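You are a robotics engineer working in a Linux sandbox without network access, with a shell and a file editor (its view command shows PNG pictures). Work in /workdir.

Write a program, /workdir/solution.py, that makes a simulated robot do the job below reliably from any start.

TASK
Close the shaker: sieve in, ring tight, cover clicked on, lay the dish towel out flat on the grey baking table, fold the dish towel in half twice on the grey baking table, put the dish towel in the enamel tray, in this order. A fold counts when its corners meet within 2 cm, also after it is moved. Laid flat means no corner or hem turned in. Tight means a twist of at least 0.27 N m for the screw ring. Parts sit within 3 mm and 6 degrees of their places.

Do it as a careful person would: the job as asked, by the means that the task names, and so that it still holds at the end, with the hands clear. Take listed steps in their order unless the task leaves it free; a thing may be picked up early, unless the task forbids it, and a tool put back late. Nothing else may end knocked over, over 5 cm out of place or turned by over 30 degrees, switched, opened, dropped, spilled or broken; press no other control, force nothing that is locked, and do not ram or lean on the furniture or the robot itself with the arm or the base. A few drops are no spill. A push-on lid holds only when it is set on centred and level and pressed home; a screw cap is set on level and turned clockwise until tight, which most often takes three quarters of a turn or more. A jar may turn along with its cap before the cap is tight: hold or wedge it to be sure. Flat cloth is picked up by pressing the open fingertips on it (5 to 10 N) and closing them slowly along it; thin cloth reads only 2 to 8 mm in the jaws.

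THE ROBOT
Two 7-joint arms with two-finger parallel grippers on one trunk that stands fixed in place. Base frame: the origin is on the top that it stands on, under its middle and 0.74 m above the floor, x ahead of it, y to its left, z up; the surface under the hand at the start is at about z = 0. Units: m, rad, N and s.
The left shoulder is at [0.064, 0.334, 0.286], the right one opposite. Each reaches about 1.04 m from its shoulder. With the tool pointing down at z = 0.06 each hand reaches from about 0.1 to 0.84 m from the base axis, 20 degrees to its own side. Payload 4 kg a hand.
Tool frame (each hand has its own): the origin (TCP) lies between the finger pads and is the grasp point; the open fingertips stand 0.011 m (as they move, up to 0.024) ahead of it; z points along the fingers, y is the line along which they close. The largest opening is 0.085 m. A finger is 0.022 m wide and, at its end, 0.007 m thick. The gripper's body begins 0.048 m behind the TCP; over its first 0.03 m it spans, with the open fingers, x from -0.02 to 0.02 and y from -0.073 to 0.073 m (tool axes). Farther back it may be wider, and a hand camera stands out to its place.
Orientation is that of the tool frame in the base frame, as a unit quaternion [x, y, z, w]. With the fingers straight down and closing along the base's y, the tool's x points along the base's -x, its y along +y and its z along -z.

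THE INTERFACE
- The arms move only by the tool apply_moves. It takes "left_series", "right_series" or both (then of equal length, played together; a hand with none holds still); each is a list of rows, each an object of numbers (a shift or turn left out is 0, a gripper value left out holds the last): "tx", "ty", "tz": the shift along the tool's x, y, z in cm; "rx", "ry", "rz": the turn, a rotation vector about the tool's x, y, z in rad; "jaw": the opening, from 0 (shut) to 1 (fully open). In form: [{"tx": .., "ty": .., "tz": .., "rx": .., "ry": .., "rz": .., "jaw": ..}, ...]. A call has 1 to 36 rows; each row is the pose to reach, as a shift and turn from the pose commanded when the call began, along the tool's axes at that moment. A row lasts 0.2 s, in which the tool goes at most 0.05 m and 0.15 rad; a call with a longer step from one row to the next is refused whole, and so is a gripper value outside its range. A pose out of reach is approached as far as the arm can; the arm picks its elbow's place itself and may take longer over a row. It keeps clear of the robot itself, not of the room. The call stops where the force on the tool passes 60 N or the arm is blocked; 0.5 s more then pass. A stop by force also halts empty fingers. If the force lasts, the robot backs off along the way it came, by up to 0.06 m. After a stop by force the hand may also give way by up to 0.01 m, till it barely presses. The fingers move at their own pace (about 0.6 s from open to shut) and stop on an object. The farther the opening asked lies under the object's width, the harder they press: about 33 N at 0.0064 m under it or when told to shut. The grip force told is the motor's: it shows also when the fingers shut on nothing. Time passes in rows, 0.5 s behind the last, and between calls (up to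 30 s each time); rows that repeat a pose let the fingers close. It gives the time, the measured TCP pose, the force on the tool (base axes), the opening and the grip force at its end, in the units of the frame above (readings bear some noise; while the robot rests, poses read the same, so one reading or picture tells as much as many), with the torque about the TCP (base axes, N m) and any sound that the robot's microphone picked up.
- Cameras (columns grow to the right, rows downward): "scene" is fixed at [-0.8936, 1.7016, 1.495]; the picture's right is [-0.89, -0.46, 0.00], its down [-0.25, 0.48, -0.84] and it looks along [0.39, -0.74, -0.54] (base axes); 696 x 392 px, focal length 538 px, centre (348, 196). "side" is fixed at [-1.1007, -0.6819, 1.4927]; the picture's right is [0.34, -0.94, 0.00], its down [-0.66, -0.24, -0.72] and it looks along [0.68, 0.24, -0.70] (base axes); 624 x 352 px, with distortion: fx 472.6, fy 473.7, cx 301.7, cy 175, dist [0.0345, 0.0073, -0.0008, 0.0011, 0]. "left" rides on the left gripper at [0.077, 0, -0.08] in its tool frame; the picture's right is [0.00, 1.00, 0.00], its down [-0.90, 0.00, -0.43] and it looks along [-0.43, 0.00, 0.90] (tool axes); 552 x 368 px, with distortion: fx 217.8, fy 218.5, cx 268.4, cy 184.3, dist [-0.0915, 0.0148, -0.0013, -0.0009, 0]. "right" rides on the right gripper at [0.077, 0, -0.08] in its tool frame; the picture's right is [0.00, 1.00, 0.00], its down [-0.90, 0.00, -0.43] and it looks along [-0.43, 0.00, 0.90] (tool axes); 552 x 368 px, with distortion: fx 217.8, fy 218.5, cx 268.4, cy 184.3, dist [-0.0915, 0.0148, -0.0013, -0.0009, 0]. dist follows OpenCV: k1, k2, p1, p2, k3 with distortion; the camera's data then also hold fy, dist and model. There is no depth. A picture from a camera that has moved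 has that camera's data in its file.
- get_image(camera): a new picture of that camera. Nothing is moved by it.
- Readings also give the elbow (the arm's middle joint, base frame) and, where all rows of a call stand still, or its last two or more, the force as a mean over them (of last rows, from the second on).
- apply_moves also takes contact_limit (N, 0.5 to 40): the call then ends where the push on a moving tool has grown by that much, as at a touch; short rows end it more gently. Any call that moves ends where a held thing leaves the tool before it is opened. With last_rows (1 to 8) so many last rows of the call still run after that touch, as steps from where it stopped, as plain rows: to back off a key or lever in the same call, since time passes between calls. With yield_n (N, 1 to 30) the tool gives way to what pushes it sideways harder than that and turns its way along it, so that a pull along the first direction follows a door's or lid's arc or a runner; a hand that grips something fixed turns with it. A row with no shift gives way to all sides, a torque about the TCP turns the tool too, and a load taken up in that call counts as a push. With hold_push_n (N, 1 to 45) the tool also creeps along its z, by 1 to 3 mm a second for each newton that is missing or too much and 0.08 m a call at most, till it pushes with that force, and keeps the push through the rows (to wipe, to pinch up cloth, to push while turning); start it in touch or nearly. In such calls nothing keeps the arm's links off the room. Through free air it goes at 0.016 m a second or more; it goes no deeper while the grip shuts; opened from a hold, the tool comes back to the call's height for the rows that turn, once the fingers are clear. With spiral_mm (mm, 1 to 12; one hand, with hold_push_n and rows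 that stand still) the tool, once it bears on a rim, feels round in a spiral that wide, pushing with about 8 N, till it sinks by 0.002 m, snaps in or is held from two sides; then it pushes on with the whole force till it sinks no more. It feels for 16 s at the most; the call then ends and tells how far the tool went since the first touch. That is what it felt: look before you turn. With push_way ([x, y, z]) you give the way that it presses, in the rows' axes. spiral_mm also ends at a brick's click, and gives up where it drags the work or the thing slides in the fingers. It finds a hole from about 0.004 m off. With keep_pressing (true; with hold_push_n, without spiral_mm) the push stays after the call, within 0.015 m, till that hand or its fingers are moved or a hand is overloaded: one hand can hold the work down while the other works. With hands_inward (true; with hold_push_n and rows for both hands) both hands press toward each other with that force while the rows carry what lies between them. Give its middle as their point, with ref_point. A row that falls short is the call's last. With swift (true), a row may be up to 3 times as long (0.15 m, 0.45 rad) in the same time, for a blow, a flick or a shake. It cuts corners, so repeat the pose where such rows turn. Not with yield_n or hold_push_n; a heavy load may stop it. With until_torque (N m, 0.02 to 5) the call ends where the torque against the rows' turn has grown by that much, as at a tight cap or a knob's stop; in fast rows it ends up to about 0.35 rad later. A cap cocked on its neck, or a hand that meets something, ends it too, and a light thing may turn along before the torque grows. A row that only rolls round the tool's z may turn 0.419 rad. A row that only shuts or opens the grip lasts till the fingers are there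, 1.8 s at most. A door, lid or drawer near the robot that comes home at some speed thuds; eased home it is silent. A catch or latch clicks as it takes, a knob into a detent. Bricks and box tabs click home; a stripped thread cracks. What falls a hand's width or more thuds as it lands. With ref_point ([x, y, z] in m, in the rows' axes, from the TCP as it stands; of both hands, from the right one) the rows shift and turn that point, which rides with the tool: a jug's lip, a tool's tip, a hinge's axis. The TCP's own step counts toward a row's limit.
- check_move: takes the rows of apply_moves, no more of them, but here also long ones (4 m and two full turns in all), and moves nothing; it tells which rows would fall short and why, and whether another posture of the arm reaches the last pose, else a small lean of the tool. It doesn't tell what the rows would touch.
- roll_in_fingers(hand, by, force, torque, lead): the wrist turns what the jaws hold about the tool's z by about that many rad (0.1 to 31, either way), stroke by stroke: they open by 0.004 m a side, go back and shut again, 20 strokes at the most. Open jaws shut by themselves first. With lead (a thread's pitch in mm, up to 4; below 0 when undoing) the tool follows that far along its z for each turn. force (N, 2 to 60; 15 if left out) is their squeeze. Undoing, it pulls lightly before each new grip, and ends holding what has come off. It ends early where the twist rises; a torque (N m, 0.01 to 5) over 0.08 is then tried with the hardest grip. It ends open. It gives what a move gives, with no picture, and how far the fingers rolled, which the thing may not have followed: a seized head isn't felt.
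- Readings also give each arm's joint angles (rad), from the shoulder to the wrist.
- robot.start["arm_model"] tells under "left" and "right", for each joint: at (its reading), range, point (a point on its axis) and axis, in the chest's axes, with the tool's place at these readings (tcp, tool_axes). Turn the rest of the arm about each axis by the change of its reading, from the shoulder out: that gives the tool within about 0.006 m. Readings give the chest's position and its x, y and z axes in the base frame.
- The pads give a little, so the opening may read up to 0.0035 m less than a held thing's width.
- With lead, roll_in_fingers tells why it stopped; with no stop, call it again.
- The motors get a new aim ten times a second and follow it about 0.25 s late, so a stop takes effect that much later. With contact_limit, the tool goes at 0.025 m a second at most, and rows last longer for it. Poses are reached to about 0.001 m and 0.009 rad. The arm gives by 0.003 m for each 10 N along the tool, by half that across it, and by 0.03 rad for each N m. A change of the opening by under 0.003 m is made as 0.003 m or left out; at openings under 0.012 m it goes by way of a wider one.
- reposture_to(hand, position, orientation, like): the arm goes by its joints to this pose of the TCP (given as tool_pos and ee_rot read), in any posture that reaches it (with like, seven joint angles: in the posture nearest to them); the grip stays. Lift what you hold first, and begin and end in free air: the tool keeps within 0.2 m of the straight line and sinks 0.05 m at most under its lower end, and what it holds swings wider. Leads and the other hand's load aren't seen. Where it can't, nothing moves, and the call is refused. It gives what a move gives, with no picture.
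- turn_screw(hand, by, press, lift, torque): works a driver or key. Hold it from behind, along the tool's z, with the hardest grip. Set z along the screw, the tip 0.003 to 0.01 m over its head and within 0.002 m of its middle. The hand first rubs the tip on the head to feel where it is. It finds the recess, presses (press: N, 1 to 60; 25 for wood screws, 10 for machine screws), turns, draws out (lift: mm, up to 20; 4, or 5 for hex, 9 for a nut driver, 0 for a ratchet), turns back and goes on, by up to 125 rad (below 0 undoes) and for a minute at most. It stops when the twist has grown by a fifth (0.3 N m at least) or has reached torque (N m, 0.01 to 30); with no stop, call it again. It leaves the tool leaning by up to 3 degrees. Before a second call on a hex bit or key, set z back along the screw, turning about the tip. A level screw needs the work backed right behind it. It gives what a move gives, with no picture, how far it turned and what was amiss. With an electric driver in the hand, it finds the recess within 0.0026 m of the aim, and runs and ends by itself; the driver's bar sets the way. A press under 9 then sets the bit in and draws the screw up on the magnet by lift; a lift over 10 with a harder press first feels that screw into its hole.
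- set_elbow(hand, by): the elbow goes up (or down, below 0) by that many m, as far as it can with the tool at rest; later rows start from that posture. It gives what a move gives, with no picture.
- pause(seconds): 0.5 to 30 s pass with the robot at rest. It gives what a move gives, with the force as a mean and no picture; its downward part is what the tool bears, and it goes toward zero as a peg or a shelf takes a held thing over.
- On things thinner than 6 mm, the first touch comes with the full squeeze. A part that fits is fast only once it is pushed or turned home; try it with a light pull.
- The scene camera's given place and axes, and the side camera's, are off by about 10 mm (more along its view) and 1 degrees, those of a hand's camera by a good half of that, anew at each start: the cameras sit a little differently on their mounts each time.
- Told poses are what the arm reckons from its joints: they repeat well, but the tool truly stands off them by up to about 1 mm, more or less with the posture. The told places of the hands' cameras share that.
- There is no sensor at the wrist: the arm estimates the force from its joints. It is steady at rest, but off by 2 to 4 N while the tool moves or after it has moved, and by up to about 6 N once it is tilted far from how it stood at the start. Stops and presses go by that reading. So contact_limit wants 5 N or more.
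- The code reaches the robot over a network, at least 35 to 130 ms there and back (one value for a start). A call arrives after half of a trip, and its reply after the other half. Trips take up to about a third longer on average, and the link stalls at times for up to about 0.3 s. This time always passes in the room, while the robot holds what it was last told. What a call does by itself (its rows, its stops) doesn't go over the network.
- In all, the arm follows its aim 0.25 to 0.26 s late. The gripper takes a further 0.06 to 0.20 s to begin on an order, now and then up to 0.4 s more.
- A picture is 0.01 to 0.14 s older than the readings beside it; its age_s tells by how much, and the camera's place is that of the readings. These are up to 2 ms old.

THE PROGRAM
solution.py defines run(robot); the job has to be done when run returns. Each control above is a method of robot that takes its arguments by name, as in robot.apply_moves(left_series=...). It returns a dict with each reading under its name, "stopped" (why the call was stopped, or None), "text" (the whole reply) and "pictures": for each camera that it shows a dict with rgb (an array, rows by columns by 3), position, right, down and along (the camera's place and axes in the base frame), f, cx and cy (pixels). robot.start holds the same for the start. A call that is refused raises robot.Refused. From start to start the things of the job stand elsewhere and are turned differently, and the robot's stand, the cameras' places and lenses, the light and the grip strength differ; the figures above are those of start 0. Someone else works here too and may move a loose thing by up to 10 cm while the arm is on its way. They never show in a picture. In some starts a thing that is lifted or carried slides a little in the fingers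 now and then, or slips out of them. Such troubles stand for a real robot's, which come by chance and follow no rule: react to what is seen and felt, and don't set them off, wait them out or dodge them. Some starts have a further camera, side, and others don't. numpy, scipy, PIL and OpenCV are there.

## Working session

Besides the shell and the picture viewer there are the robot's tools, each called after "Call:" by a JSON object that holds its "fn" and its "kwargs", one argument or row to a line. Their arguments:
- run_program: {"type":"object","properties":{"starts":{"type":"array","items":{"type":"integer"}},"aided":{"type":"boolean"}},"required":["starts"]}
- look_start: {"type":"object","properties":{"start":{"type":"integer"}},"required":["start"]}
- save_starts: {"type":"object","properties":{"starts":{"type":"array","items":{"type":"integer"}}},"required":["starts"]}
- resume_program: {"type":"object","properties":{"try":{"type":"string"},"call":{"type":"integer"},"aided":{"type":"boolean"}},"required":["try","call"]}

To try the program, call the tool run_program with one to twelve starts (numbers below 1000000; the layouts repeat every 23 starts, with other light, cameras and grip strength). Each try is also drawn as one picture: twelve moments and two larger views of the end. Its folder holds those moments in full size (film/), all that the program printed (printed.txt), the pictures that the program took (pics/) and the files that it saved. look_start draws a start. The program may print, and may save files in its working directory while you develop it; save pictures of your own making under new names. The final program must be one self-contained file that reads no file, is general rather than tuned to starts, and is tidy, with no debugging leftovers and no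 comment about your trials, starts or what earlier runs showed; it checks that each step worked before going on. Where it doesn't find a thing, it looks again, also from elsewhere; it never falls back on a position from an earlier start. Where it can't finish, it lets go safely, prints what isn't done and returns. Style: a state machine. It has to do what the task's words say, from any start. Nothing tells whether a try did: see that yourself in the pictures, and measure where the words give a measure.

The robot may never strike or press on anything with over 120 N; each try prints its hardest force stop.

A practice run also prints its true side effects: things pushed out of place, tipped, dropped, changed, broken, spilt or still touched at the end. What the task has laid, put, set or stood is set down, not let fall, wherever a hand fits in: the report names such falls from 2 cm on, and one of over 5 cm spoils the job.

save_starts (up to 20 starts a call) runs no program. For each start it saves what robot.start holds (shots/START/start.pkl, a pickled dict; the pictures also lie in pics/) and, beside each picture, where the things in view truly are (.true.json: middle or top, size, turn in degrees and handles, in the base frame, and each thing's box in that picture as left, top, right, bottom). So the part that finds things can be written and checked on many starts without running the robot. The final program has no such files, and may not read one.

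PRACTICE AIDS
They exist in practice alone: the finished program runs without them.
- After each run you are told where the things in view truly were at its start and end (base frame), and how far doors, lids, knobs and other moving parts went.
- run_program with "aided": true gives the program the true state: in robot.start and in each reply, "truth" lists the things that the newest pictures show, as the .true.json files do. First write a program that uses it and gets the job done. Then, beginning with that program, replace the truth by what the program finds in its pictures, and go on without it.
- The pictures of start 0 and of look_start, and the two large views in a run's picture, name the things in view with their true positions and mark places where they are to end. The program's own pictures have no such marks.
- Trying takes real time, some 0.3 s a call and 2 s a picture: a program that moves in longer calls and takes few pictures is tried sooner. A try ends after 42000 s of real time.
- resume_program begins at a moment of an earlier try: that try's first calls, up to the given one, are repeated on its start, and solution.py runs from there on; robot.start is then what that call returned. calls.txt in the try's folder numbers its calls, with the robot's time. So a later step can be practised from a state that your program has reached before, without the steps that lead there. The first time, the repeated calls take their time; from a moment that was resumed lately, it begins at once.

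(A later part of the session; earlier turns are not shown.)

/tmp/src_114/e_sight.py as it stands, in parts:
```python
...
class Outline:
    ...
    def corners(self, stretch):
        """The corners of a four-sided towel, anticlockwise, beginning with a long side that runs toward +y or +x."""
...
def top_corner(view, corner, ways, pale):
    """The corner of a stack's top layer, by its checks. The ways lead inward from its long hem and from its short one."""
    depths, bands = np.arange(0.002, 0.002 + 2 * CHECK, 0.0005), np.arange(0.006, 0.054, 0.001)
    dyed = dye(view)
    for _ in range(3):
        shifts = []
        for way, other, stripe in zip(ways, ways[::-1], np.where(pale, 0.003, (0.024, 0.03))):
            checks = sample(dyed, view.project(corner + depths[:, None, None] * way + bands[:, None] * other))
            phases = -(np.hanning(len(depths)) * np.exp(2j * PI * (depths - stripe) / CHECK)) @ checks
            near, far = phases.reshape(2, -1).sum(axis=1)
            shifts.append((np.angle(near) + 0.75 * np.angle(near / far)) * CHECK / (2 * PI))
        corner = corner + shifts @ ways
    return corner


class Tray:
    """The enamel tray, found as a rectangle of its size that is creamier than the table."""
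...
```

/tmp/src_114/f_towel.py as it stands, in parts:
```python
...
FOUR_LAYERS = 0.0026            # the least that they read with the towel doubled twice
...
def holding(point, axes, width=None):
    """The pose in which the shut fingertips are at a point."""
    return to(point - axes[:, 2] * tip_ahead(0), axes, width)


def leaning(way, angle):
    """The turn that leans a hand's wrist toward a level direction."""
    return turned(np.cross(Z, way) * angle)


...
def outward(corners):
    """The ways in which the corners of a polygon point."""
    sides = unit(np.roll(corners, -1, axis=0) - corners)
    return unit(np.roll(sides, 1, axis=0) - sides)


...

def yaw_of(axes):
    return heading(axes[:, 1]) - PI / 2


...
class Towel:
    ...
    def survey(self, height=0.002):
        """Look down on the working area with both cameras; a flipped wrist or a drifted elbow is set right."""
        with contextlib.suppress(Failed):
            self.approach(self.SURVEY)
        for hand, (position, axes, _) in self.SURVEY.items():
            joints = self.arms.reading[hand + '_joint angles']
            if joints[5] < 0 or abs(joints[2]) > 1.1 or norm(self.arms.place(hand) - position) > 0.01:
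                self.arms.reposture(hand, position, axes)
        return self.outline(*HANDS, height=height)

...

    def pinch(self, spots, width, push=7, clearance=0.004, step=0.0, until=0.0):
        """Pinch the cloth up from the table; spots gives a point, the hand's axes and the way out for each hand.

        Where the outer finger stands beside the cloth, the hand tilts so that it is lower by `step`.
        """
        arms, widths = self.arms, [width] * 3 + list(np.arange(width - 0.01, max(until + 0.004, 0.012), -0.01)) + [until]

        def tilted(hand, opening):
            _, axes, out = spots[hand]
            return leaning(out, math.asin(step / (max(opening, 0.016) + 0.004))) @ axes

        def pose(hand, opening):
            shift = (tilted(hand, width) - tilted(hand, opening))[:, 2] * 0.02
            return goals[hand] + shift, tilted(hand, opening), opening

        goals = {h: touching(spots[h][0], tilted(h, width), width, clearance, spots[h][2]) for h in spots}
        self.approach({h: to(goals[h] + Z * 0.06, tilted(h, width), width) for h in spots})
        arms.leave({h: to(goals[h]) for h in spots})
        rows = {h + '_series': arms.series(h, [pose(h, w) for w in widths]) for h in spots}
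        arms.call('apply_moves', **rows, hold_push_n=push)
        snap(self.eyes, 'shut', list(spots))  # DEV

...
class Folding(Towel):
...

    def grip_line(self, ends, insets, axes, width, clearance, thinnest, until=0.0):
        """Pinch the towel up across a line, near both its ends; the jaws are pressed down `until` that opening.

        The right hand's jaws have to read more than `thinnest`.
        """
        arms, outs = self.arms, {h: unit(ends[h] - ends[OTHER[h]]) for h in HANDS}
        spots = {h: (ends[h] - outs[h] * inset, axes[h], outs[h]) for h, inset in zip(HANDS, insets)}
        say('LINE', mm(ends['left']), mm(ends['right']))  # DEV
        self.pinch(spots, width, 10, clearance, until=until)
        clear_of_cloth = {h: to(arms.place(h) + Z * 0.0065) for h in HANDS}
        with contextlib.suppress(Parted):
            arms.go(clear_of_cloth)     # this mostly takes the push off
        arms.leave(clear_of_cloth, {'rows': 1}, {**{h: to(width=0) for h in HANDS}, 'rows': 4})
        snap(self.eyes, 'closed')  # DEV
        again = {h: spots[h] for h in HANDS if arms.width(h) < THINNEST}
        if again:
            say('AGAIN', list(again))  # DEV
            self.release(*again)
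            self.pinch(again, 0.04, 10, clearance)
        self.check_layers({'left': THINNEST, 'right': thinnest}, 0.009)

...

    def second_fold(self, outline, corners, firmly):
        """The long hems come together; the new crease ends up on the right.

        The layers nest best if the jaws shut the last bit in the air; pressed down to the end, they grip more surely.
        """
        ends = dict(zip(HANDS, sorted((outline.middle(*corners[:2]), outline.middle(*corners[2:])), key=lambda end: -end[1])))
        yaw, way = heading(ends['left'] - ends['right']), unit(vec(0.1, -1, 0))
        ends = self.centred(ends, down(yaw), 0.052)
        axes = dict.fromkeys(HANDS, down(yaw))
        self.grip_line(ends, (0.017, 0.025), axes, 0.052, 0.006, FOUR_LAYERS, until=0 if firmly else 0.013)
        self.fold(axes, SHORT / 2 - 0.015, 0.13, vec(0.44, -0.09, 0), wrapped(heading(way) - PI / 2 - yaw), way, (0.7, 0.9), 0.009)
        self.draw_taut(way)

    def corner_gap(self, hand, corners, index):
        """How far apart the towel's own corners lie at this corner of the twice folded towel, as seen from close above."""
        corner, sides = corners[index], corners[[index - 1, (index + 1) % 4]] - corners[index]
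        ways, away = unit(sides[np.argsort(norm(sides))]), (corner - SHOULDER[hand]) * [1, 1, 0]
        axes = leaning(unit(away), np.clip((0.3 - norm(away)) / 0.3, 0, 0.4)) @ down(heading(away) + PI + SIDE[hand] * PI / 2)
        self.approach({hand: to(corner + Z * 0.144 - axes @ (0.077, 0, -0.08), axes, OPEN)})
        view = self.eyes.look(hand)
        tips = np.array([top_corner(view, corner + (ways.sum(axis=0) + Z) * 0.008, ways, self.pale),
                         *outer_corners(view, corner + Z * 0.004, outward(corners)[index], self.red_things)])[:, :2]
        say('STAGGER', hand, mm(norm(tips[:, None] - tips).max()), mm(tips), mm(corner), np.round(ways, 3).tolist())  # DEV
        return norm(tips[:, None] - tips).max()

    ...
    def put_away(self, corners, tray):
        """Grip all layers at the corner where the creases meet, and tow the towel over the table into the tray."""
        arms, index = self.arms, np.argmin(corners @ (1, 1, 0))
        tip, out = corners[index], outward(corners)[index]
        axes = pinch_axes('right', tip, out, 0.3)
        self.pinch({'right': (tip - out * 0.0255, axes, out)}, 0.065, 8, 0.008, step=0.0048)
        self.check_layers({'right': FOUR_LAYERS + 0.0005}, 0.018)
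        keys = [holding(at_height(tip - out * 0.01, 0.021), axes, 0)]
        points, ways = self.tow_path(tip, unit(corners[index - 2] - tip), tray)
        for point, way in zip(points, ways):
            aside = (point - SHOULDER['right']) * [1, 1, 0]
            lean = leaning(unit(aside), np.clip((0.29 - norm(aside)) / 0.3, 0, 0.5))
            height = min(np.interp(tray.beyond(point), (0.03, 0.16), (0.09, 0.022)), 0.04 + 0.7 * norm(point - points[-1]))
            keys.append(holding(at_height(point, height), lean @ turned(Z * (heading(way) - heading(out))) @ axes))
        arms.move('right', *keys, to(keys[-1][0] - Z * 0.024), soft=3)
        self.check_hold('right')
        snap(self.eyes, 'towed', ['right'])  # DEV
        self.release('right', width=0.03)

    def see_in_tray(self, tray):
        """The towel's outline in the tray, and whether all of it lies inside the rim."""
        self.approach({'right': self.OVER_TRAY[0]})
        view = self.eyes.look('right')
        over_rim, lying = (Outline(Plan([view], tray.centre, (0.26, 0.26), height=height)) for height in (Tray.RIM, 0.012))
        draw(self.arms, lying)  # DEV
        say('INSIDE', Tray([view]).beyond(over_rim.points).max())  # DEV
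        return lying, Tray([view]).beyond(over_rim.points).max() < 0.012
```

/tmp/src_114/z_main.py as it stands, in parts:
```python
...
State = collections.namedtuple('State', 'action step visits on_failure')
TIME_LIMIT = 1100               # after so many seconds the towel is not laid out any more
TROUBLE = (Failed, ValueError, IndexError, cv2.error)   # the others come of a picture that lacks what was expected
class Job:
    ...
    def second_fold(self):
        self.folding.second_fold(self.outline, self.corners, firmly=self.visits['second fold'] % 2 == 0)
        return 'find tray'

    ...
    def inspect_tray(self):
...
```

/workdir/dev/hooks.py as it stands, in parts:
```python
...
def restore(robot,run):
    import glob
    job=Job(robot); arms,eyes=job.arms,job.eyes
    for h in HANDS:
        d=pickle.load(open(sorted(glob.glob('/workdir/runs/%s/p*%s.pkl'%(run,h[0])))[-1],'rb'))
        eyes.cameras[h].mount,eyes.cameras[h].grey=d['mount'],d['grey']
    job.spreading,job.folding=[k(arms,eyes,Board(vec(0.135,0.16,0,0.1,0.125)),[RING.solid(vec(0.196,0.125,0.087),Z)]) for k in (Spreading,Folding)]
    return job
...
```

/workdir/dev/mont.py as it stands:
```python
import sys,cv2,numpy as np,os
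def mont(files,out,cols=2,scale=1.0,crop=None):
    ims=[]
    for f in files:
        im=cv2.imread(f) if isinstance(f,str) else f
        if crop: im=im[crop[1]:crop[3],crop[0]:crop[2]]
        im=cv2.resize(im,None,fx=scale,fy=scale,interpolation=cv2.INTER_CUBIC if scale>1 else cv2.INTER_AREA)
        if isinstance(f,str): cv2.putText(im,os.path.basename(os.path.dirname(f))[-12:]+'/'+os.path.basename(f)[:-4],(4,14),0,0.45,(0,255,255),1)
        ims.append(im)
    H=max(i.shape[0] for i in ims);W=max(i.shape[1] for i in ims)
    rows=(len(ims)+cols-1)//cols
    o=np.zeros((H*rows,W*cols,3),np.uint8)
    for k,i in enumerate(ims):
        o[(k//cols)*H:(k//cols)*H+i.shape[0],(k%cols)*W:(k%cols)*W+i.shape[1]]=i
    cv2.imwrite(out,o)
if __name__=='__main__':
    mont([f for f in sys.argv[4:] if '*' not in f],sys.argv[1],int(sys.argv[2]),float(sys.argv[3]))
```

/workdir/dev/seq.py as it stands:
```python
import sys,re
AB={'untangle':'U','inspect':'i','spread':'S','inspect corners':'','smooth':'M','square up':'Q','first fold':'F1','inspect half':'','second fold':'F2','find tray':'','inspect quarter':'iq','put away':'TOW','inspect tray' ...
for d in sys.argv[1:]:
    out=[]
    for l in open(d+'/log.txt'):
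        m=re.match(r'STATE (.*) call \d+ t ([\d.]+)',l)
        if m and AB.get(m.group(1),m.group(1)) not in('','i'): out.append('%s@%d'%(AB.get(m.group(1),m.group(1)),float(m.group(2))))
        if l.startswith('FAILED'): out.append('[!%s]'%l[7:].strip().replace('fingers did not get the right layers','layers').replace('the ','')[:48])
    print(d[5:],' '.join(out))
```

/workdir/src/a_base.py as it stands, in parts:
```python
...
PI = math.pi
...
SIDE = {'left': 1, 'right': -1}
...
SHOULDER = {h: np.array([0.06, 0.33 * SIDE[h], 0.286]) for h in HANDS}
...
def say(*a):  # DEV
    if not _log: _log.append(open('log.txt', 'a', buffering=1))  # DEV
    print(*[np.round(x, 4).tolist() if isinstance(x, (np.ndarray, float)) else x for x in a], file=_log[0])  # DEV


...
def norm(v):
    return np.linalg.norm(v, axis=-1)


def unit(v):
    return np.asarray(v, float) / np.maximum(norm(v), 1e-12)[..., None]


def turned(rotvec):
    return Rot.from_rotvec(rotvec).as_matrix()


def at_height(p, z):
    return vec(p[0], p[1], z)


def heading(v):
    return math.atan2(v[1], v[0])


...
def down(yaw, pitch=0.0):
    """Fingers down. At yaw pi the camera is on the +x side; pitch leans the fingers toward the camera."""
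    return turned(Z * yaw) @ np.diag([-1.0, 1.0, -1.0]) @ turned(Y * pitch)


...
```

```bash
cd /workdir; python3 - <<'EOF'
def sub(f,a,b):
    s=open(f).read(); assert s.count(a)==1,(f,a,s.count(a)); open(f,'w').write(s.replace(a,b))
T='src/f_towel.py'; M='src/z_main.py'
sub(T,"""        corner, sides = corners[index], corners[[index - 1, (index + 1) % 4]] - corners[index]
        ways, away = unit(sides[np.argsort(norm(sides))]), (corner - SHOULDER[hand]) * [1, 1, 0]
        axes = leaning(unit(away), np.clip((0.3 - norm(away)) / 0.3, 0, 0.4)) @ down(heading(away) + PI + SIDE[hand] * PI / 2)
""","""        corner, out, sides = corners[index], outward(corners)[index], corners[[index - 1, (index + 1) % 4]] - corners[index]
        ways, axes = unit(sides[np.argsort(norm(sides))]), off_shoulder(hand, corner - out * 0.077) @ down(heading(out) + PI)
""")
sub(T,"corner + Z * 0.004, outward(corners)[index], self.red_things)","corner + Z * 0.004, out, self.red_things)")
sub(T,"""            aside = (point - SHOULDER['right']) * [1, 1, 0]
            lean = leaning(unit(aside), np.clip((0.29 - norm(aside)) / 0.3, 0, 0.5))
""","")
sub(T,"""            keys.append(holding(at_height(point, height), lean @ turned(Z * (heading(way) - heading(out))) @ axes))
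""","""            spin = turned(Z * (heading(way) - heading(out)))
            keys.append(holding(at_height(point, height), off_shoulder('right', point) @ spin @ axes))
""")
sub(T,"""def yaw_of(axes):""","""def off_shoulder(hand, point):
    \"\"\"The turn that leans a hand far enough from its shoulder to reach down to a point close by it.\"\"\"
    away = (point - SHOULDER[hand]) * [1, 1, 0]
    return leaning(unit(away), np.clip((0.29 - norm(away)) / 0.3, 0, 0.5))


def yaw_of(axes):""")
sub('src/e_sight.py',"np.angle(near / far)","np.angle(near * far.conj())")
EOF
cat dev/stack.py; python3 dev/stack.py runs/113_start* runs/114_start* 2>&1 | cut -c1-170
```

```text
"per second fold: the four corners (T Ti Bi B) in the packet's frame at each stage, and the largest gap"
import sys,re,numpy as np
def cs(l): return np.array([[int(v) for v in p.split()] for p in re.findall(r'\(([-\d ]+)\)',l)])
for d in sys.argv[1:]:
    L=open(d+'/log.txt').read().split('\n'); order=None; on=False; state=''
    for i,l in enumerate(L):
        if l.startswith('GAPS') and '(' in l: c=cs(l); tag=l.split()[1]
        if l.startswith('STATE'): state=l[6:l.index(' call')]
        if l.startswith('STATE first fold'): order=[np.argmax(c@w) for w in((1,-1,0),(1,1,0),(-1,1,0),(-1,-1,0))]; flat=c[order,2]
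        if l.startswith('CENTRED'):
            if order is None:
                f=np.argsort(-c[:,0]); T=max(f[:2],key=lambda k:c[k,2]-c[k,1]*.01); T=int(open(d+'/top').read()) if __import__('os').path.exists(d+'/top') else T
                Ti=[k for k in f[:2] if k!=T][0]; order=[T,Ti,(T+2)%4,(Ti+2)%4]; flat=None
            h=c[order]; on=True; print(d[5:],'order',''.join(map(str,order)),'flat z',flat,'half: lower short y',h[1,1]-h[0,1],h[2,1]-h[3,1],'lower-upper x',h[1,0]-h[0,0],h[2,0]-h[3,0],l[l.index(']]')+3:])
        if state in('inspect','untangle','take out'): on=False
        if on and l.startswith('GAPS') and '(' in l and (tag in('landed','pressed','taut') or tag=='survey'):
            q=c[order].astype(float); u=np.array([0.995,0.1,0])
            if state=='inspect tray':
                r=[x for x in L[i:i+4] if x.startswith('RECT')]
                if r:
                    r=np.array(eval(r[0][5:r[0].index(' sides')]),float); u=np.r_[r[1]-r[0]+r[2]-r[3],0]; u/=np.linalg.norm(u); u*=np.sign(u[:2]@(q.mean(0)[:2]-r.mean(0)))
            v=np.cross([0,0,1],u); x,y=q@u,q@v; D=np.linalg.norm(q[:,None]-q,axis=-1)
            print('   %-8s x'%(tag if tag!='survey' else state[8:]),np.round(x-x.max()).astype(int),'y',np.round(y-y.max()).astype(int),'z',c[order,2],'gap %.0f (2D %.0f)'%(D.max(),np.linalg.norm(q[:,None,:2]-q[:,:2],axis=-1).max()))
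        if on and l.startswith(('STAGGER','FAILED')): print('      ',l[:60] if l[0]=='F' else ' '.join(l.split()[:3]))
113_start200 order 0123 flat z [5 4 6 1] half: lower short y 4 5 lower-upper x 0 1 [7.8, 10.0, 0.5, 3.5]
   landed   x [  0 -15  -4   0] y [-15  -4   0 -14] z [18 12  5  1] gap 21 (2D 19)
   quarter  x [  0 -15  -5   0] y [-16  -4   0 -15] z [18 12  5  1] gap 21 (2D 19)
       STAGGER 1 [548,
   tray     x [-16 -21  -7   0] y [-15  -1   0 -12] z [22 17 11  7] gap 26 (2D 24)
113_start201 order 3210 flat z [1 1 6 3] half: lower short y 9 1 lower-upper x -1 0 [-0.2, -5.9, -1.5, -2.6]
   landed   x [ 0 -4 -9 -2] y [ -1   0  -9 -12] z [9 8 5 1] gap 14 (2D 12)
   quarter  x [ 0 -4 -9 -2] y [ -1   0  -9 -12] z [9 8 5 1] gap 14 (2D 12)
       STAGGER 1 [546,
   tray     x [-4 -7 -8  0] y [ -5   0  -6 -10] z [13 12 10  5] gap 14 (2D 12)
113_start202 order 3210 flat z [6 5 1 1] half: lower short y 4 8 lower-upper x -2 4 [2.3, -4.0, -2.2, -4.4]
   landed   x [ -6  -9 -12   0] y [ -3   0  -2 -11] z [10  5  1  2] gap 15 (2D 15)
   quarter  x [ -6  -9 -11   0] y [ -3   0  -2 -11] z [11  5  1  2] gap 14 (2D 14)
       STAGGER 13 [551,
   tray     x [-10 -12 -11   0] y [-5  0 -1 -8] z [16 11  5  7] gap 15 (2D 15)
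113_start204 order 0123 flat z [5 2 4 1] half: lower short y -1 1 lower-upper x 4 2 [2.3, 6.3, 3.5, 6.3]
       FAILED second fold the right fingers did not get the right l
   half     x [ -17    0 -315 -318] y [-32 -32   0   0] z [7 1 1 3] gap 320 (2D 320)
   half     x [ -17    0 -315 -318] y [-32 -32   0   0] z [7 1 1 3] gap 320 (2D 320)
       FAILED inspect half the corners do not meet
113_start205 order 3210 flat z [1 1 1 1] half: lower short y 2 10 lower-upper x 2 1 [-3.0, -7.5, 1.0, -6.5]
   landed   x [-6  0 -5 -1] y [ -6   0  -1 -20] z [9 8 3 1] gap 21 (2D 20)
   quarter  x [-7  0 -5 -1] y [ -5   0  -1 -20] z [9 8 3 1] gap 21 (2D 20)
       STAGGER 1 [549,
   tray     x [-18  -5  -6   0] y [ -9   0  -1 -19] z [15 17  7  5] gap 23 (2D 20)
113_start206 order 0123 flat z [1 3 3 1] half: lower short y 1 -3 lower-upper x 2 0 [1.3, 4.7, 4.0, 4.9]
   landed   x [ -3   0 -15 -15] y [ 0 -2  0 -8] z [12 12  2  1] gap 19 (2D 16)
   quarter  x [ -3   0 -15 -15] y [ 0 -2  0 -9] z [11 11  2  1] gap 19 (2D 16)
       STAGGER 2 [543,
   tray     x [-14  -5  -2   0] y [-3 -2  0 -9] z [13 18  7  7] gap 16 (2D 15)
113_start207 order 0123 flat z [11  9  9  1] half: lower short y 16 11 lower-upper x -10 0 [0.5, 3.0, 2.0, 4.8]
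   landed   x [-8 -7 -5  0] y [-11   0  -1 -11] z [18  6  5  4] gap 17 (2D 13)
   quarter  x [-7 -7 -5  0] y [-12   0  -1 -12] z [18  6  5  4] gap 17 (2D 14)
   quarter  x [-7 -7 -5  0] y [-12   0  -1 -12] z [18  6  5  4] gap 17 (2D 14)
       FAILED inspect quarter the corners do not meet
113_start209 order 3210 flat z [5 2 9 1] half: lower short y 3 7 lower-upper x -7 -6 [0.5, -3.8, -2.0, -9.7]
   landed   x [ -4  -6 -62   0] y [  0  -2 -13 -10] z [12  3  4  1] gap 62 (2D 62)
   quarter  x [ -4  -6 -61   0] y [  0  -2 -14 -11] z [11  3  4  1] gap 61 (2D 61)
   quarter  x [ -4  -6 -61   0] y [  0  -2 -14 -11] z [11  3  4  1] gap 61 (2D 61)
       FAILED inspect quarter the corners do not meet
113_start209 order 2301 flat z [4 1 1 7] half: lower short y 2 8 lower-upper x 2 -2 [-0.2, -2.4, 0.0, -5.3]
   landed   x [  0  -2 -21 -32] y [ -5   0  -2 -32] z [7 3 1 1] gap 44 (2D 44)
   quarter  x [  0  -3 -21 -32] y [ -4   0  -2 -32] z [6 3 1 1] gap 44 (2D 44)
       STAGGER 1 [542,
   tray     x [-10   0 -13  -8] y [ -8   0   0 -15] z [14 10  6  5] gap 17 (2D 17)
114_start205 order 3210 flat z None half: lower short y 2 10 lower-upper x 2 1 [-2.5, -7.4, 2.3, -6.2]
   landed   x [  0   0 -10  -1] y [-5  0 -3 -9] z [7 7 5 1] gap 12 (2D 11)
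   pressed  x [  0   0 -10   0] y [-5  0 -3 -9] z [9 9 5 1] gap 12 (2D 11)
   taut     x [ 0 -1 -9  0] y [-3  0 -3 -9] z [6 5 3 1] gap 11 (2D 11)
   quarter  x [  0   0 -10   0] y [-2  0 -2 -8] z [8 6 5 2] gap 12 (2D 12)
       STAGGER left 4
   tray     x [ -8  -9 -14   0] y [-5  0 -6 -5] z [12 11  8  6] gap 14 (2D 14)
       STAGGER right 7
```

```bash
cd /workdir; for d in runs/113_start20*; do echo == $d; grep -h "^CORNER\|^BEND\|^WIPE\|^STATE first\|^STATE spread" $d/log.txt | sed -e 's/reach \[[^]]*\]//' | cut -c1-110 | tail -22; done | head -190; python3 dev/seq.py runs/113_start* | cut -c1-420
```

```text
== runs/113_start200
CORNER right [683, -242]  lack 21.0 height 19 true ('c3', 'd', 19, 'z', 25)
WIPE right
CORNER right [683, -242]  lack 5.0 height 11 true ('c3', 'd', -6, 'z', 14)
BEND {'right': 0.0017}
CORNER right [683, -242]  lack 8.0 height 14 true ('c3', 'd', -15, 'z', 18)
CORNER left [355, 239]  lack 3.3 height 3 true ('c1', 'd', 9, 'z', 3)
CORNER right [347, -246]  lack 5.5 height 1 true ('c0', 'd', -1, 'z', 1)
STATE spread call 140 t 218.6
CORNER left [674, 240]  lack 23.0 height 3 true ('c1', 'd', 14, 'z', 13)
CORNER right [665, -244]  lack 5.0 height 7 true ('c0', 'd', -3, 'z', 11)
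BEND {'left': 0.0017, 'right': 0.0017}
CORNER left [674, 240]  lack 5.5 height 4 true ('c1', 'd', 4, 'z', 5)
CORNER right [665, -244]  lack 11.8 height 15 true ('c0', 'd', -2, 'z', 19)
WIPE right
CORNER right [665, -244]  lack 6.3 height 5 true ('c0', 'd', -13, 'z', 10)
CORNER left [332, 248]  lack 6.8 height 9 true ('c2', 'd', 11, 'z', 10)
CORNER right [328, -243]  lack 3.8 height -1 true ('c3', 'd', 6, 'z', 1)
BEND {'left': 0.0017}
CORNER left [332, 248]  lack 11.0 height 15 true ('c2', 'd', 10, 'z', 17)
WIPE left
CORNER left [332, 248]  lack 7.0 height 9 true ('c2', 'd', 0, 'z', 10)
STATE first fold call 225 t 320.4
== runs/113_start201
BEND {'left': 0.0015}
CORNER left [351, 231]  lack 6.0 height 6 true ('c1', 'd', -1, 'z', 8)
STATE spread call 159 t 288.3
CORNER left [664, 230]  lack 15.5 height 0 true ('c1', 'd', 24, 'z', 1)
CORNER right [665, -261]  lack 7.5 height 0 true ('c0', 'd', 4, 'z', 1)
BEND {'left': 0.0}
CORNER left [664, 230]  lack 15.5 height -1 true ('c1', 'd', 20, 'z', 1)
CORNER left [320, 230]  lack 5.5 height 1 true ('c2', 'd', 0, 'z', 1)
CORNER right [327, -257]  lack 21.0 height 10 true ('c3', 'd', 16, 'z', 12)
BEND {'right': 0.0015}
CORNER right [327, -257]  lack 6.5 height 0 true ('c3', 'd', 5, 'z', 1)
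STATE spread call 212 t 363.9
CORNER left [660, 251]  lack 6.0 height 13 true ('c2', 'd', 5, 'z', 16)
CORNER right [668, -239]  lack 12.0 height 5 true ('c3', 'd', 14, 'z', 12)
BEND {'left': 0.0, 'right': 0.0011}
CORNER left [660, 251]  lack 5.5 height 1 true ('c2', 'd', 0, 'z', 2)
CORNER right [668, -239]  lack 2.0 height -1 true ('c3', 'd', -1, 'z', 1)
CORNER left [323, 243]  lack 15.2 height 7 true ('c1', 'd', 14, 'z', 13)
CORNER right [330, -245]  lack 6.5 height 1 true ('c0', 'd', 0, 'z', 3)
BEND {'left': 0.0015}
CORNER left [323, 243]  lack 4.8 height 4 true ('c1', 'd', -1, 'z', 6)
STATE first fold call 268 t 438.9
== runs/113_start202
STATE spread call 74 t 151.4
CORNER left [668, 246]  lack 12.0 height 5 true ('c1', 'd', 14, 'z', 13)
CORNER right [662, -244]  lack 5.8 height 7 true ('c0', 'd', 1, 'z', 14)
BEND {'left': 0.0017, 'right': 0.0017}
CORNER left [668, 246]  lack 2.3 height 0 true ('c1', 'd', 2, 'z', 2)
CORNER right [662, -244]  lack 11.8 height 15 true ('c0', 'd', -2, 'z', 20)
WIPE right
CORNER right [662, -244]  lack 6.0 height 3 true ('c0', 'd', -14, 'z', 7)
CORNER left [330, 246]  lack 4.8 height -1 true ('c2', 'd', 10, 'z', 1)
CORNER right [325, -241]  lack 14.0 height -1 true ('c3', 'd', 25, 'z', 1)
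BEND {'right': 0.0}
CORNER right [325, -241]  lack 13.8 height 1 true ('c3', 'd', 29, 'z', 1)
STATE spread call 140 t 235.2
CORNER left [666, 252]  lack 4.3 height 3 true ('c2', 'd', 7, 'z', 6)
CORNER right [653, -239]  lack 12.3 height 5 true ('c3', 'd', 12, 'z', 12)
BEND {'right': 0.0013}
CORNER right [653, -239]  lack 2.8 height 3 true ('c3', 'd', 0, 'z', 6)
CORNER left [322, 249]  lack 22.5 height 10 true ('c1', 'd', 13, 'z', 13)
CORNER right [316, -236]  lack 4.3 height -1 true ('c0', 'd', -6, 'z', 1)
BEND {'left': 0.0017}
CORNER left [322, 249]  lack 6.0 height -1 true ('c1', 'd', -1, 'z', 1)
STATE first fold call 195 t 317.9
== runs/113_start204
STATE spread call 46 t 93.3
STATE spread call 67 t 136.4
CORNER left [660, 247]  lack 2.8 height 0 true ('c1', 'd', -1, 'z', 2)
CORNER right [666, -244]  lack 6.0 height 1 true ('c0', 'd', -3, 'z', 6)
CORNER left [323, 235]  lack 4.7 height 5 true ('c2', 'd', 2, 'z', 8)
CORNER right [334, -252]  lack 10.5 height 6 true ('c3', 'd', 7, 'z', 11)
BEND {'right': 0.0013}
CORNER right [334, -252]  lack 5.8 height -2 true ('c3', 'd', 3, 'z', 1)
STATE first fold call 120 t 217.8
STATE spread call 205 t 347.2
STATE spread call 225 t 381.2
STATE spread call 239 t 401.5
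STATE spread call 253 t 419.1
STATE spread call 273 t 458.5
== runs/113_start205
STATE spread call 86 t 153.8
STATE spread call 105 t 186.3
CORNER left [678, 235]  lack 3.8 height -2 true ('c2', 'd', 1, 'z', 1)
CORNER right [666, -256]  lack 23.2 height 11 true ('c3', 'd', 18, 'z', 14)
BEND {'right': 0.0017}
CORNER right [666, -256]  lack 3.5 height -1 true ('c3', 'd', 6, 'z', 1)
CORNER left [335, 235]  lack 10.5 height 10 true ('c1', 'd', 5, 'z', 12)
CORNER right [329, -253]  lack 7.2 height -1 true ('c0', 'd', 0, 'z', 1)
BEND {'left': 0.0013}
CORNER left [335, 235]  lack 5.7 height 1 true ('c1', 'd', 4, 'z', 1)
STATE first fold call 169 t 279.6
== runs/113_start206
CORNER left [662, 238]  lack 1.5 height 3 true ('c2', 'd', -1, 'z', 1)
CORNER right [650, -254]  lack 17.7 height 1 true ('c3', 'd', 18, 'z', 2)
BEND {'right': 0.002}
CORNER right [650, -254]  lack 21.2 height 3 true ('c3', 'd', 4, 'z', 1)
CORNER left [317, 238]  lack 13.7 height 8 true ('c1', 'd', 23, 'z', 12)
CORNER right [316, -241]  lack 4.8 height 1 true ('c0', 'd', -8, 'z', 2)
BEND {'left': 0.0015}
CORNER left [317, 238]  lack 13.3 height 8 true ('c1', 'd', 9, 'z', 8)
WIPE left
CORNER left [317, 238]  lack 4.8 height 9 true ('c1', 'd', -4, 'z', 8)
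STATE spread call 144 t 236.3
CORNER left [665, 245]  lack 20.0 height 13 true ('c1', 'd', 13, 'z', 13)
CORNER right [671, -238]  lack 7.8 height 0 true ('c0', 'd', -3, 'z', 1)
BEND {'left': 0.0015}
CORNER left [665, 245]  lack 7.5 height 5 true ('c1', 'd', 3, 'z', 5)
CORNER left [320, 230]  lack 2.5 height 5 true ('c2', 'd', -1, 'z', 4)
CORNER right [340, -256]  lack 12.5 height 5 true ('c3', 'd', 11, 'z', 6)
BEND {'right': 0.0015}
CORNER right [340, -256]  lack 15.3 height 5 true ('c3', 'd', 9, 'z', 1)
WIPE right
CORNER right [340, -256]  lack 5.5 height -1 true ('c3', 'd', -2, 'z', 1)
STATE first fold call 216 t 334.9
== runs/113_start207
STATE spread call 34 t 66.5
STATE spread call 54 t 104.7
CORNER left [668, 234]  lack 5.3 height -2 true ('c2', 'd', 0, 'z', 5)
CORNER right [669, -252]  lack 25.5 height 4 true ('c3', 'd', 39, 'z', 11)
BEND {'right': 0.002}
CORNER right [669, -252]  lack 24.0 height 6 true ('c3', 'd', 34, 'z', 6)
WIPE right
CORNER right [669, -252]  lack 15.0 height 12 true ('c3', 'd', 15, 'z', 20)
CORNER left [329, 234]  lack 17.8 height 0 true ('c1', 'd', 24, 'z', 1)
CORNER right [333, -254]  lack 6.7 height 0 true ('c0', 'd', -2, 'z', 1)
BEND {'left': 0.0003}
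CORNER left [329, 234]  lack 16.8 height 0 true ('c1', 'd', 17, 'z', 1)
STATE spread call 118 t 189.5
CORNER left [633, 266]  lack 16.5 height 5 true ('c1', 'd', 20, 'z', 15)
CORNER right [664, -225]  lack 5.0 height 2 true ('c0', 'd', 2, 'z', 11)
BEND {'left': 0.0017}
CORNER left [633, 266]  lack 7.0 height 5 true ('c1', 'd', -2, 'z', 9)
CORNER left [299, 244]  lack 7.3 height 7 true ('c2', 'd', 1, 'z', 9)
CORNER right [327, -238]  lack 2.8 height -2 true ('c3', 'd', -1, 'z', 1)
STATE first fold call 162 t 247.3
STATE spread call 272 t 441.3
== runs/113_start208
STATE spread call 46 t 92.2
STATE spread call 152 t 253.5
STATE spread call 172 t 288.4
STATE spread call 186 t 309.6
STATE spread call 205 t 345.6
STATE spread call 224 t 375.4
CORNER left [657, 260]  lack 4.8 height -1 true ('c2', 'd', 2, 'z', 1)
CORNER right [658, -229]  lack 15.0 height 12 true ('c3', 'd', 20, 'z', 21)
BEND {'right': 0.0016}
CORNER right [658, -229]  lack 4.3 height 4 true ('c3', 'd', 5, 'z', 8)
CORNER left [312, 249]  lack 25.0 height 2 true ('c1', 'd', 20, 'z', 1)
CORNER right [327, -237]  lack 6.8 height -1 true ('c0', 'd', -3, 'z', 1)
BEND {'left': 0.0024}
CORNER left [312, 249]  lack 29.2 height 7 true ('c1', 'd', 19, 'z', 1)
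WIPE left
CORNER left [312, 249]  lack 30.2 height 10 true ('c1', 'd', 19, 'z', 1)
STATE spread call 285 t 449.1
== runs/113_start209
CORNER right [673, -256]  lack 1.3 height 3 true ('c3', 'd', -1, 'z', 5)
CORNER left [332, 230]  lack 19.0 height 11 true ('c1', 'd', 7, 'z', 14)
CORNER right [342, -248]  lack 5.5 height 0 true ('c0', 'd', -6, 'z', 1)
BEND {'left': 0.002}
CORNER left [332, 230]  lack 24.2 height 17 true ('c1', 'd', 14, 'z', 21)
WIPE left
CORNER left [332, 230]  lack 3.5 height 6 true ('c1', 'd', -2, 'z', 9)
STATE first fold call 126 t 211.8
STATE spread call 215 t 350.8
CORNER left [667, 235]  lack 2.0 height -1 true ('c3', 'd', 0, 'z', 1)
CORNER right [659, -253]  lack 7.0 height 9 true ('c2', 'd', 3, 'z', 12)
BEND {'right': 0.0016}
CORNER right [659, -253]  lack 5.5 height 3 true ('c2', 'd', -5, 'z', 4)
CORNER left [331, 226]  lack 5.5 height -2 true ('c0', 'd', -4, 'z', 2)
CORNER right [326, -253]  lack 25.8 height 10 true ('c1', 'd', 36, 'z', 13)
BEND {'right': 0.002}
CORNER right [326, -253]  lack 26.3 height 11 true ('c1', 'd', 35, 'z', 16)
WIPE right
CORNER right [326, -253]  lack 18.3 height 15 true ('c1', 'd', 13, 'z', 22)
BEND {'right': 0.0016}
CORNER right [326, -253]  lack 5.8 height 5 true ('c1', 'd', -3, 'z', 7)
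STATE first fold call 295 t 465.8
113_start200 U@17 U@88 S@133 M@171 S@218 M@241 Q@305 F1@320 F2@347 iq@381 TOW@391 it@407
113_start201 U@17 U@92 S@168 M@210 Q@255 Q@271 S@288 M@317 S@363 M@389 F1@438 F2@475 iq@513 TOW@524 it@540
113_start202 U@27 S@114 S@151 M@181 S@235 M@269 F1@317 F2@343 iq@380 TOW@390 it@409
113_start204 U@17 S@93 S@136 M@173 Q@202 F1@217 F2@244 [!second fold right layers (2.6 mm)] [!inspect half corners do not meet] U@278 S@347 S@381 [!spread left layers (0.0 mm)] S@401 [!spread left layers (0.0 mm)] S@419 S@458
113_start205 U@16 [!untangle left hand would come too near furniture] U@70 S@153 S@186 M@221 Q@264 F1@279 F2@304 iq@335 TOW@345 it@360
113_start206 U@17 S@89 S@116 S@147 M@176 S@236 M@263 Q@319 F1@334 F2@361 iq@395 TOW@404 it@419
113_start207 U@16 S@66 S@104 M@141 S@189 M@215 F1@247 F2@279 iq@311 [!inspect quarter corners do not meet] U@321 [!untangle a pose was out of reach] U@370 S@441
113_start208 U@17 S@92 [!spread right layers (0.0 mm)] U@115 [!untangle towel could not be pinched up] U@138 [!untangle left hand would come too near furniture] U@167 S@253 S@288 [!spread right layers (0.0 mm)] S@309 S@345 S@375 M@400 S@449
113_start209 U@17 S@93 M@125 Q@179 Q@195 F1@211 F2@239 iq@271 [!inspect quarter corners do not meet] U@279 S@350 M@391 Q@450 F1@465 F2@493 iq@529 TOW@539 it@554
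113_start210 U@17 U@88 U@164 U@230 U@301 S@345 M@382 S@421 [!spread right layers (1.0 mm)] M@441
113_start307 look@0 sieve@34 ring@80 cover@186 [!cover cover is not where it lay] cover@205 [!cover cover is not where it lay] cover@221 [!cover a pose was out of reach] cover@240
113_start309 look@0 sieve@35 ring@64 cover@174 [!cover cover is not where it lay] cover@182
```

```bash
cd /workdir; python3 - <<'EOF'
def sub(f,a,b):
    s=open(f).read(); assert s.count(a)==1,(f,a,s.count(a)); open(f,'w').write(s.replace(a,b))
T='src/f_towel.py'; M='src/z_main.py'
sub(T,"clearance=0.004, step=0.0, until=0.0):","clearance=0.004, step=0.0):")
sub(T,"list(np.arange(width - 0.01, max(until + 0.004, 0.012), -0.01)) + [until]","list(np.arange(width - 0.01, 0.012, -0.01)) + [0]")
sub(T,'''    def grip_line(self, ends, insets, axes, width, clearance, thinnest, until=0.0):
        """Pinch the towel up across a line, near both its ends; the jaws are pressed down `until` that opening.

        The right hand's jaws have to read more than `thinnest`.
        """
''','''    def grip_line(self, ends, insets, axes, width, clearance, thinnest):
        """Pinch the towel up across a line, near both its ends; the right hand's jaws have to read more than `thinnest`."""
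''')
sub(T,"self.pinch(spots, width, 10, clearance, until=until)","self.pinch(spots, width, 10, clearance)")
sub(T,'''    def second_fold(self, outline, corners, firmly):
        """The long hems come together; the new crease ends up on the right.

        The layers nest best if the jaws shut the last bit in the air; pressed down to the end, they grip more surely.
        """
''','''    def second_fold(self, outline, corners):
        """The long hems come together; the new crease ends up on the right."""
''')
sub(T,", FOUR_LAYERS, until=0 if firmly else 0.013)",", FOUR_LAYERS)")
sub(T,'''        over_rim, lying = (Outline''','''        with contextlib.suppress(Failed):
            tray = Tray([view])
        over_rim, lying = (Outline''')
sub(T,"say('INSIDE', Tray([view]).beyond","say('INSIDE', tray.beyond")
sub(T,"return lying, Tray([view]).beyond","return lying, tray.beyond")
sub(M,", firmly=self.visits['second fold'] % 2 == 0)",")")
sub(M,"TIME_LIMIT = 1100 ","TIME_LIMIT = 2200 ")
for n in ('sieve','ring','cover'): 
    s=open(M).read(); import re
    s,k=re.subn(r"(State\(self\.%s, \d), 4,"%n,r"\1, 7,",s); assert k==1; open(M,'w').write(s)
EOF
cat > dev/t.py <<'EOF'
def run(robot):
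    job=restore(robot,'113_start205'); job.folding.pale=np.array([False,True]); job.stop=('inspect corners','spread','untangle')
    def it():
        job.inspect_tray(); return 'take out'
    job.states['inspect tray']=State(it,6,1,'take out')
    job.run('inspect half')
EOF
python3 dev/build.py dev/t.py; python3 dev/lint.py
```

```text
CALL 2153 cv2.line(im, (int(q[1]), int(q[0])), (int(r[1]), int(r[0])), (255, 255, 255) if tip.angle < 1.9 else (0, 0, 0)
unused: ['peek', 'setup']
```

Call:
{"fn": "resume_program", "kwargs": {
  "try": "113_start205",
  "call": 185,
  "aided": true
}}

```text
start 205: the program ran to its end; ended at 431 s after 83 calls; force stops 0; side effects: none; picture: runs/117_start205/film.png
truly, at the start (base frame, m): sieve top middle [0.265, 0.21, 0.018], turned 12.0 degrees; screw ring middle [0.094, 0.227, 0.02], turned -133.0 degrees; dust cover middle [0.1, 0.054, 0.016], turned -85.0 degrees; dish towel middle [0.18, -0.188, 0.027], its own corners [[0.28, -0.267, 0.001], [0.147, -0.192, 0.001], [0.008, -0.181, 0.008], [0.27, -0.231, 0.032]], 16% lying open; grey baking table top [0.33, -0.23, 0.0], turned 90.0 degrees; towel tray top [0.182, -0.64, 0.004], turned -63.0 degrees; enamel tray middle [0.182, -0.64, 0.014], turned -63.0 degrees
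truly, at the end (base frame, m): sieve top middle [0.265, 0.21, 0.018], turned 12.0 degrees; screw ring middle [0.094, 0.227, 0.02], turned -133.0 degrees; dust cover middle [0.1, 0.054, 0.016], turned -85.0 degrees; dish towel middle [0.471, -0.288, 0.017], its own corners [[0.449, -0.175, 0.017], [0.484, -0.17, 0.001], [0.462, -0.294, 0.017], [0.521, -0.251, 0.003]], 15% lying open; grey baking table top [0.33, -0.23, 0.0], turned 90.0 degrees; towel tray top [0.182, -0.64, 0.004], turned -63.0 degrees; shaker can middle [0.195, 0.125, 0.055], turned -90.0 degrees; small drying board middle [0.135, 0.16, 0.006], turned -90.0 degrees
truly, parts that move: pink mailer left back ear turns from 90 (shut) to 0 (open) degrees: 0 at the start, 0 to 0 on the way, 0 at the end; pink mailer left lid wing turns from 90 (shut) to 0 (open) degrees: 0 at the start, 0 to 0 on the way, 0 at the end; pink mailer back wall turns from 90 (shut) to 0 (open) degrees: -0 at the start, -0 to -0 on the way, -0 at the end; pink mailer left outer wall turns from 90 (shut) to 0 (open) degrees: 0 at the start, 0 to 0 on the way, 0 at the end; pink mailer lid turns from 90 (shut) to 0 (open) degrees: -0 at the start, -0 to -0 on the way, -0 at the end; pink mailer left inner wall turns from 90 (shut) to 0 (open) degrees: 0 at the start, 0 to 0 on the way, 0 at the end; pink mailer tuck flap turns from 90 (shut) to 0 (open) degrees: -0 at the start, -0 to -0 on the way, -0 at the end; pink mailer left front ear turns from 90 (shut) to 0 (open) degrees: -0 at the start, -0 to -0 on the way, -0 at the end
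take out, at 418 s: the towel is not in view
```

```bash
cd /workdir; d=$(ls -d runs/11[7-9]* | tail -1); echo 3 > $d/top; python3 dev/stack.py $d; grep "^STATE\|^FAILED\|^STAGGER\|^INSIDE\|^tail\|^RECT\|^TRAY" $d/log.txt | cut -c1-200; cat $d/printed.txt; ls $d/*.png | tail -22
```

```text
117_start205 order 3210 flat z None half: lower short y 2 10 lower-upper x 2 1 [-2.5, -7.2, 1.8, -5.8]
   landed   x [ -1   0 -13  -4] y [-4  0 -3 -9] z [6 5 5 1] gap 14 (2D 14)
   pressed  x [ -1   0 -13  -4] y [-5  0 -2 -8] z [10 10  6  1] gap 14 (2D 13)
   taut     x [  0  -1 -12  -4] y [-2  0 -2 -8] z [7 6 3 1] gap 13 (2D 12)
   quarter  x [  0   0 -13  -4] y [-3  0 -2 -9] z [7 6 5 1] gap 13 (2D 13)
       STAGGER left 2
   tray     x [ -5  -3 -10   0] y [-5  0 -2 -6] z [12 10  9  7] gap 11 (2D 11)
       STAGGER right 5
STATE inspect half call 0 t 301.2
RECT [[279, -96], [624, -101], [625, 142], [282, 141]] sides [344, 243, 343, 237] bulge 7 skew 1 blunt [9, 2, 3, 1]
STATE second fold call 3 t 304.9
STATE find tray call 31 t 345.6
TRAY [0.179, -0.641, 0.0] 28 0.7263
STATE inspect quarter call 33 t 349.7
RECT [[327, -140], [569, -120], [551, 50], [311, 29]] sides [243, 171, 241, 170] bulge 7 skew -3 blunt [2, 9, 1, 17]
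STAGGER left 2 [[552, 50], [551, 51], [551, 52]] [551, 50, 0] [[0.104, -0.995, 0.0], [-0.996, -0.088, 0.0]]
STATE put away call 39 t 359.3
STATE inspect tray call 47 t 374.6
TRAY [0.179, -0.641, 0.0] 28 0.6935
INSIDE -0.0205
RECT [[118, -779], [319, -656], [230, -511], [20, -648]] sides [236, 170, 251, 164] bulge 7 skew -8 blunt [15, 7, 3, 1]
STAGGER right 5 [[230, -517], [229, -512], [229, -512]] [230, -511, 0] [[0.527, -0.85, 0.0], [-0.837, -0.547, 0.0]]
STATE take out call 51 t 381.5
FAILED take out the towel is not in view
STATE inspect call 80 t 428.1
STATE untangle call 83 t 430.4
take out, at 418 s: the towel is not in view
runs/117_start205/p016rclosed.png
runs/117_start205/p018rapex.png
runs/117_start205/p020rlanded.png
runs/117_start205/p026lpressed.png
runs/117_start205/p028ltaut.png
runs/117_start205/p033r.png
runs/117_start205/p035l.png
runs/117_start205/p036map.png
runs/117_start205/p036r.png
runs/117_start205/p038l.png
runs/117_start205/p043rshut.png
runs/117_start205/p045rtowed.png
runs/117_start205/p049map.png
runs/117_start205/p049r.png
runs/117_start205/p051r.png
runs/117_start205/p057rshut.png
runs/117_start205/p064rshut.png
runs/117_start205/p070lhang.png
runs/117_start205/p072l.png
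runs/117_start205/p082l.png
runs/117_start205/p083map.png
runs/117_start205/p083r.png
```

```bash
cd /workdir; d=runs/117_start205; n=$(grep -n "^STATE take out" $d/log.txt | cut -d: -f1); tail -n +$n $d/log.txt | cut -c1-170 | head -70; python3 dev/mont.py /tmp/m.png 3 0.75 $d/p051r.png $d/p057rshut.png $d/p064rshut.png $d/p070lhang.png $d/p072l.png $d/p083r.png
```

```text
STATE take out call 51 t 381.5
52 apply t=384.0(1) l [0.4703, 0.4498, 0.2489] F[-2.9, -1.4, 3.1] w0.0851 g0
53 apply t=387.2(2) r [0.1872, -0.6167, 0.0895] F[0.8, 2.4, -0.9] w0.0416 g0
54 apply t=390.3(2) r [0.1613, -0.6465, 0.0893] F[0.2, 1.9, 0.5] w0.0416 g0
55 apply t=391.4(3) r [0.1615, -0.6475, 0.0304] F[-0.1, -0.2, 2.0] w0.0416 g0
56 apply t=393.1(16) r [0.1629, -0.648, 0.0312] F[0.3, -0.1, 8.1] w0.0003 g0
GAPS shut (219 -516 6) (208 -517 9) (213 -512 10) (214 -517 11) 01:11 32:5 03:7 12:7 02:8 13:6 0.26
58 apply t=394.0(6) r [0.1614, -0.6471, 0.0533] F[-0.5, 1.8, -0.9] w0.0000 g0
59 apply t=395.3(1) r [0.1619, -0.6473, 0.0536] F[-1.0, 1.4, -1.8] w0.0399 g0
60 apply t=396.3(0) r [0.1617, -0.647, 0.1142] F[0.0, 1.1, -1.8] w0.0399 g0
61 apply t=397.6(0) r [0.1501, -0.6477, 0.0838] F[-0.3, 1.5, 0.3] w0.0700 g0
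62 apply t=398.5(2) r [0.1496, -0.6471, 0.024] F[-1.2, 1.7, 4.5] w0.0703 g1
63 apply t=400.9(20) r [0.1515, -0.648, 0.0317] F[0.4, 0.2, 8.5] w0.0056 g5
GAPS shut (212 -523 6) (201 -523 7) (206 -519 8) (202 -529 12) 01:11 32:11 03:13 12:6 02:7 13:7 0.22
65 apply t=402.2(10) r [0.1513, -0.647, 0.0535] F[0.0, 0.5, 0.2] w0.0033 g38
66 apply t=403.0(6) l [0.4701, 0.4495, 0.2505] F[-1.1, -2.2, 2.7] w0.0851 g0
67 apply t=404.5(10) r [0.1515, -0.6468, 0.1507] F[-0.3, 1.9, -2.4] w0.0033 g38
68 apply t=408.3(31) r [0.4705, -0.0997, 0.2686] F[-3.7, 0.3, 0.4] w0.0033 g38
69 apply t=412.4(36) r [0.4686, 0.2783, 0.6112] F[-1.9, 0.3, 0.0] w0.0033 g39
GAPS hang (511 328 338) (517 315 347) (452 362 534) (482 376 547) 01:16 32:35 03:216 12:203 02:207 13:212 0.09
71 apply t=417.9(44) l [0.4893, 0.1796, 0.2803] F[0.6, -1.3, 2.1] w0.0851 g0 r [0.4717, -0.3991, 0.0386] F[-1.6, 3.4, 0.6] w0.0033 g38
72 pic p072l
FAILED take out the towel is not in view
73 apply t=419.0(9) l [0.4893, 0.1796, 0.2803] F[0.7, -1.3, 2.1] w0.0396 g0 r [0.4716, -0.3988, 0.09] F[-1.7, 0.0, -1.5] w0.0033 g38
74 apply t=421.2(16) l [0.4714, 0.4514, 0.2501] F[-0.6, -2.4, 2.2] w0.0851 g0
76 apply t=423.2(14) r [0.4711, -0.2801, 0.1205] F[-0.3, 0.8, 0.0] w0.0033 g39
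77 apply t=424.0(6) r [0.4693, -0.2799, 0.0886] F[-1.8, 1.2, 1.0] w0.0033 g39
78 apply t=424.9(11) r [0.4691, -0.2794, 0.0429] F[-2.1, -0.1, 7.3] w0.0033 g38
79 apply t=427.1(23) r [0.4696, -0.2798, 0.044] F[-1.1, 0.7, -0.2] w0.0403 g0
80 apply t=428.1(6) r [0.4692, -0.2795, 0.1011] F[-0.5, -0.1, -1.8] w0.0403 g0
STATE inspect call 80 t 428.1
81 apply t=430.4(3) l [0.4905, 0.1799, 0.2807] F[0.1, -1.0, 2.7] w0.0851 g0 r [0.4909, -0.1807, 0.28] F[-0.8, 0.3, -0.7] w0.0851 g0
82 pic p082l
83 pic p083r
GAPS survey (449 -175 17) (484 -170 1) (462 -294 17) (521 -251 3) 01:38 32:74 03:105 12:126 02:119 13:89 0.15
STATE untangle call 83 t 430.4
```

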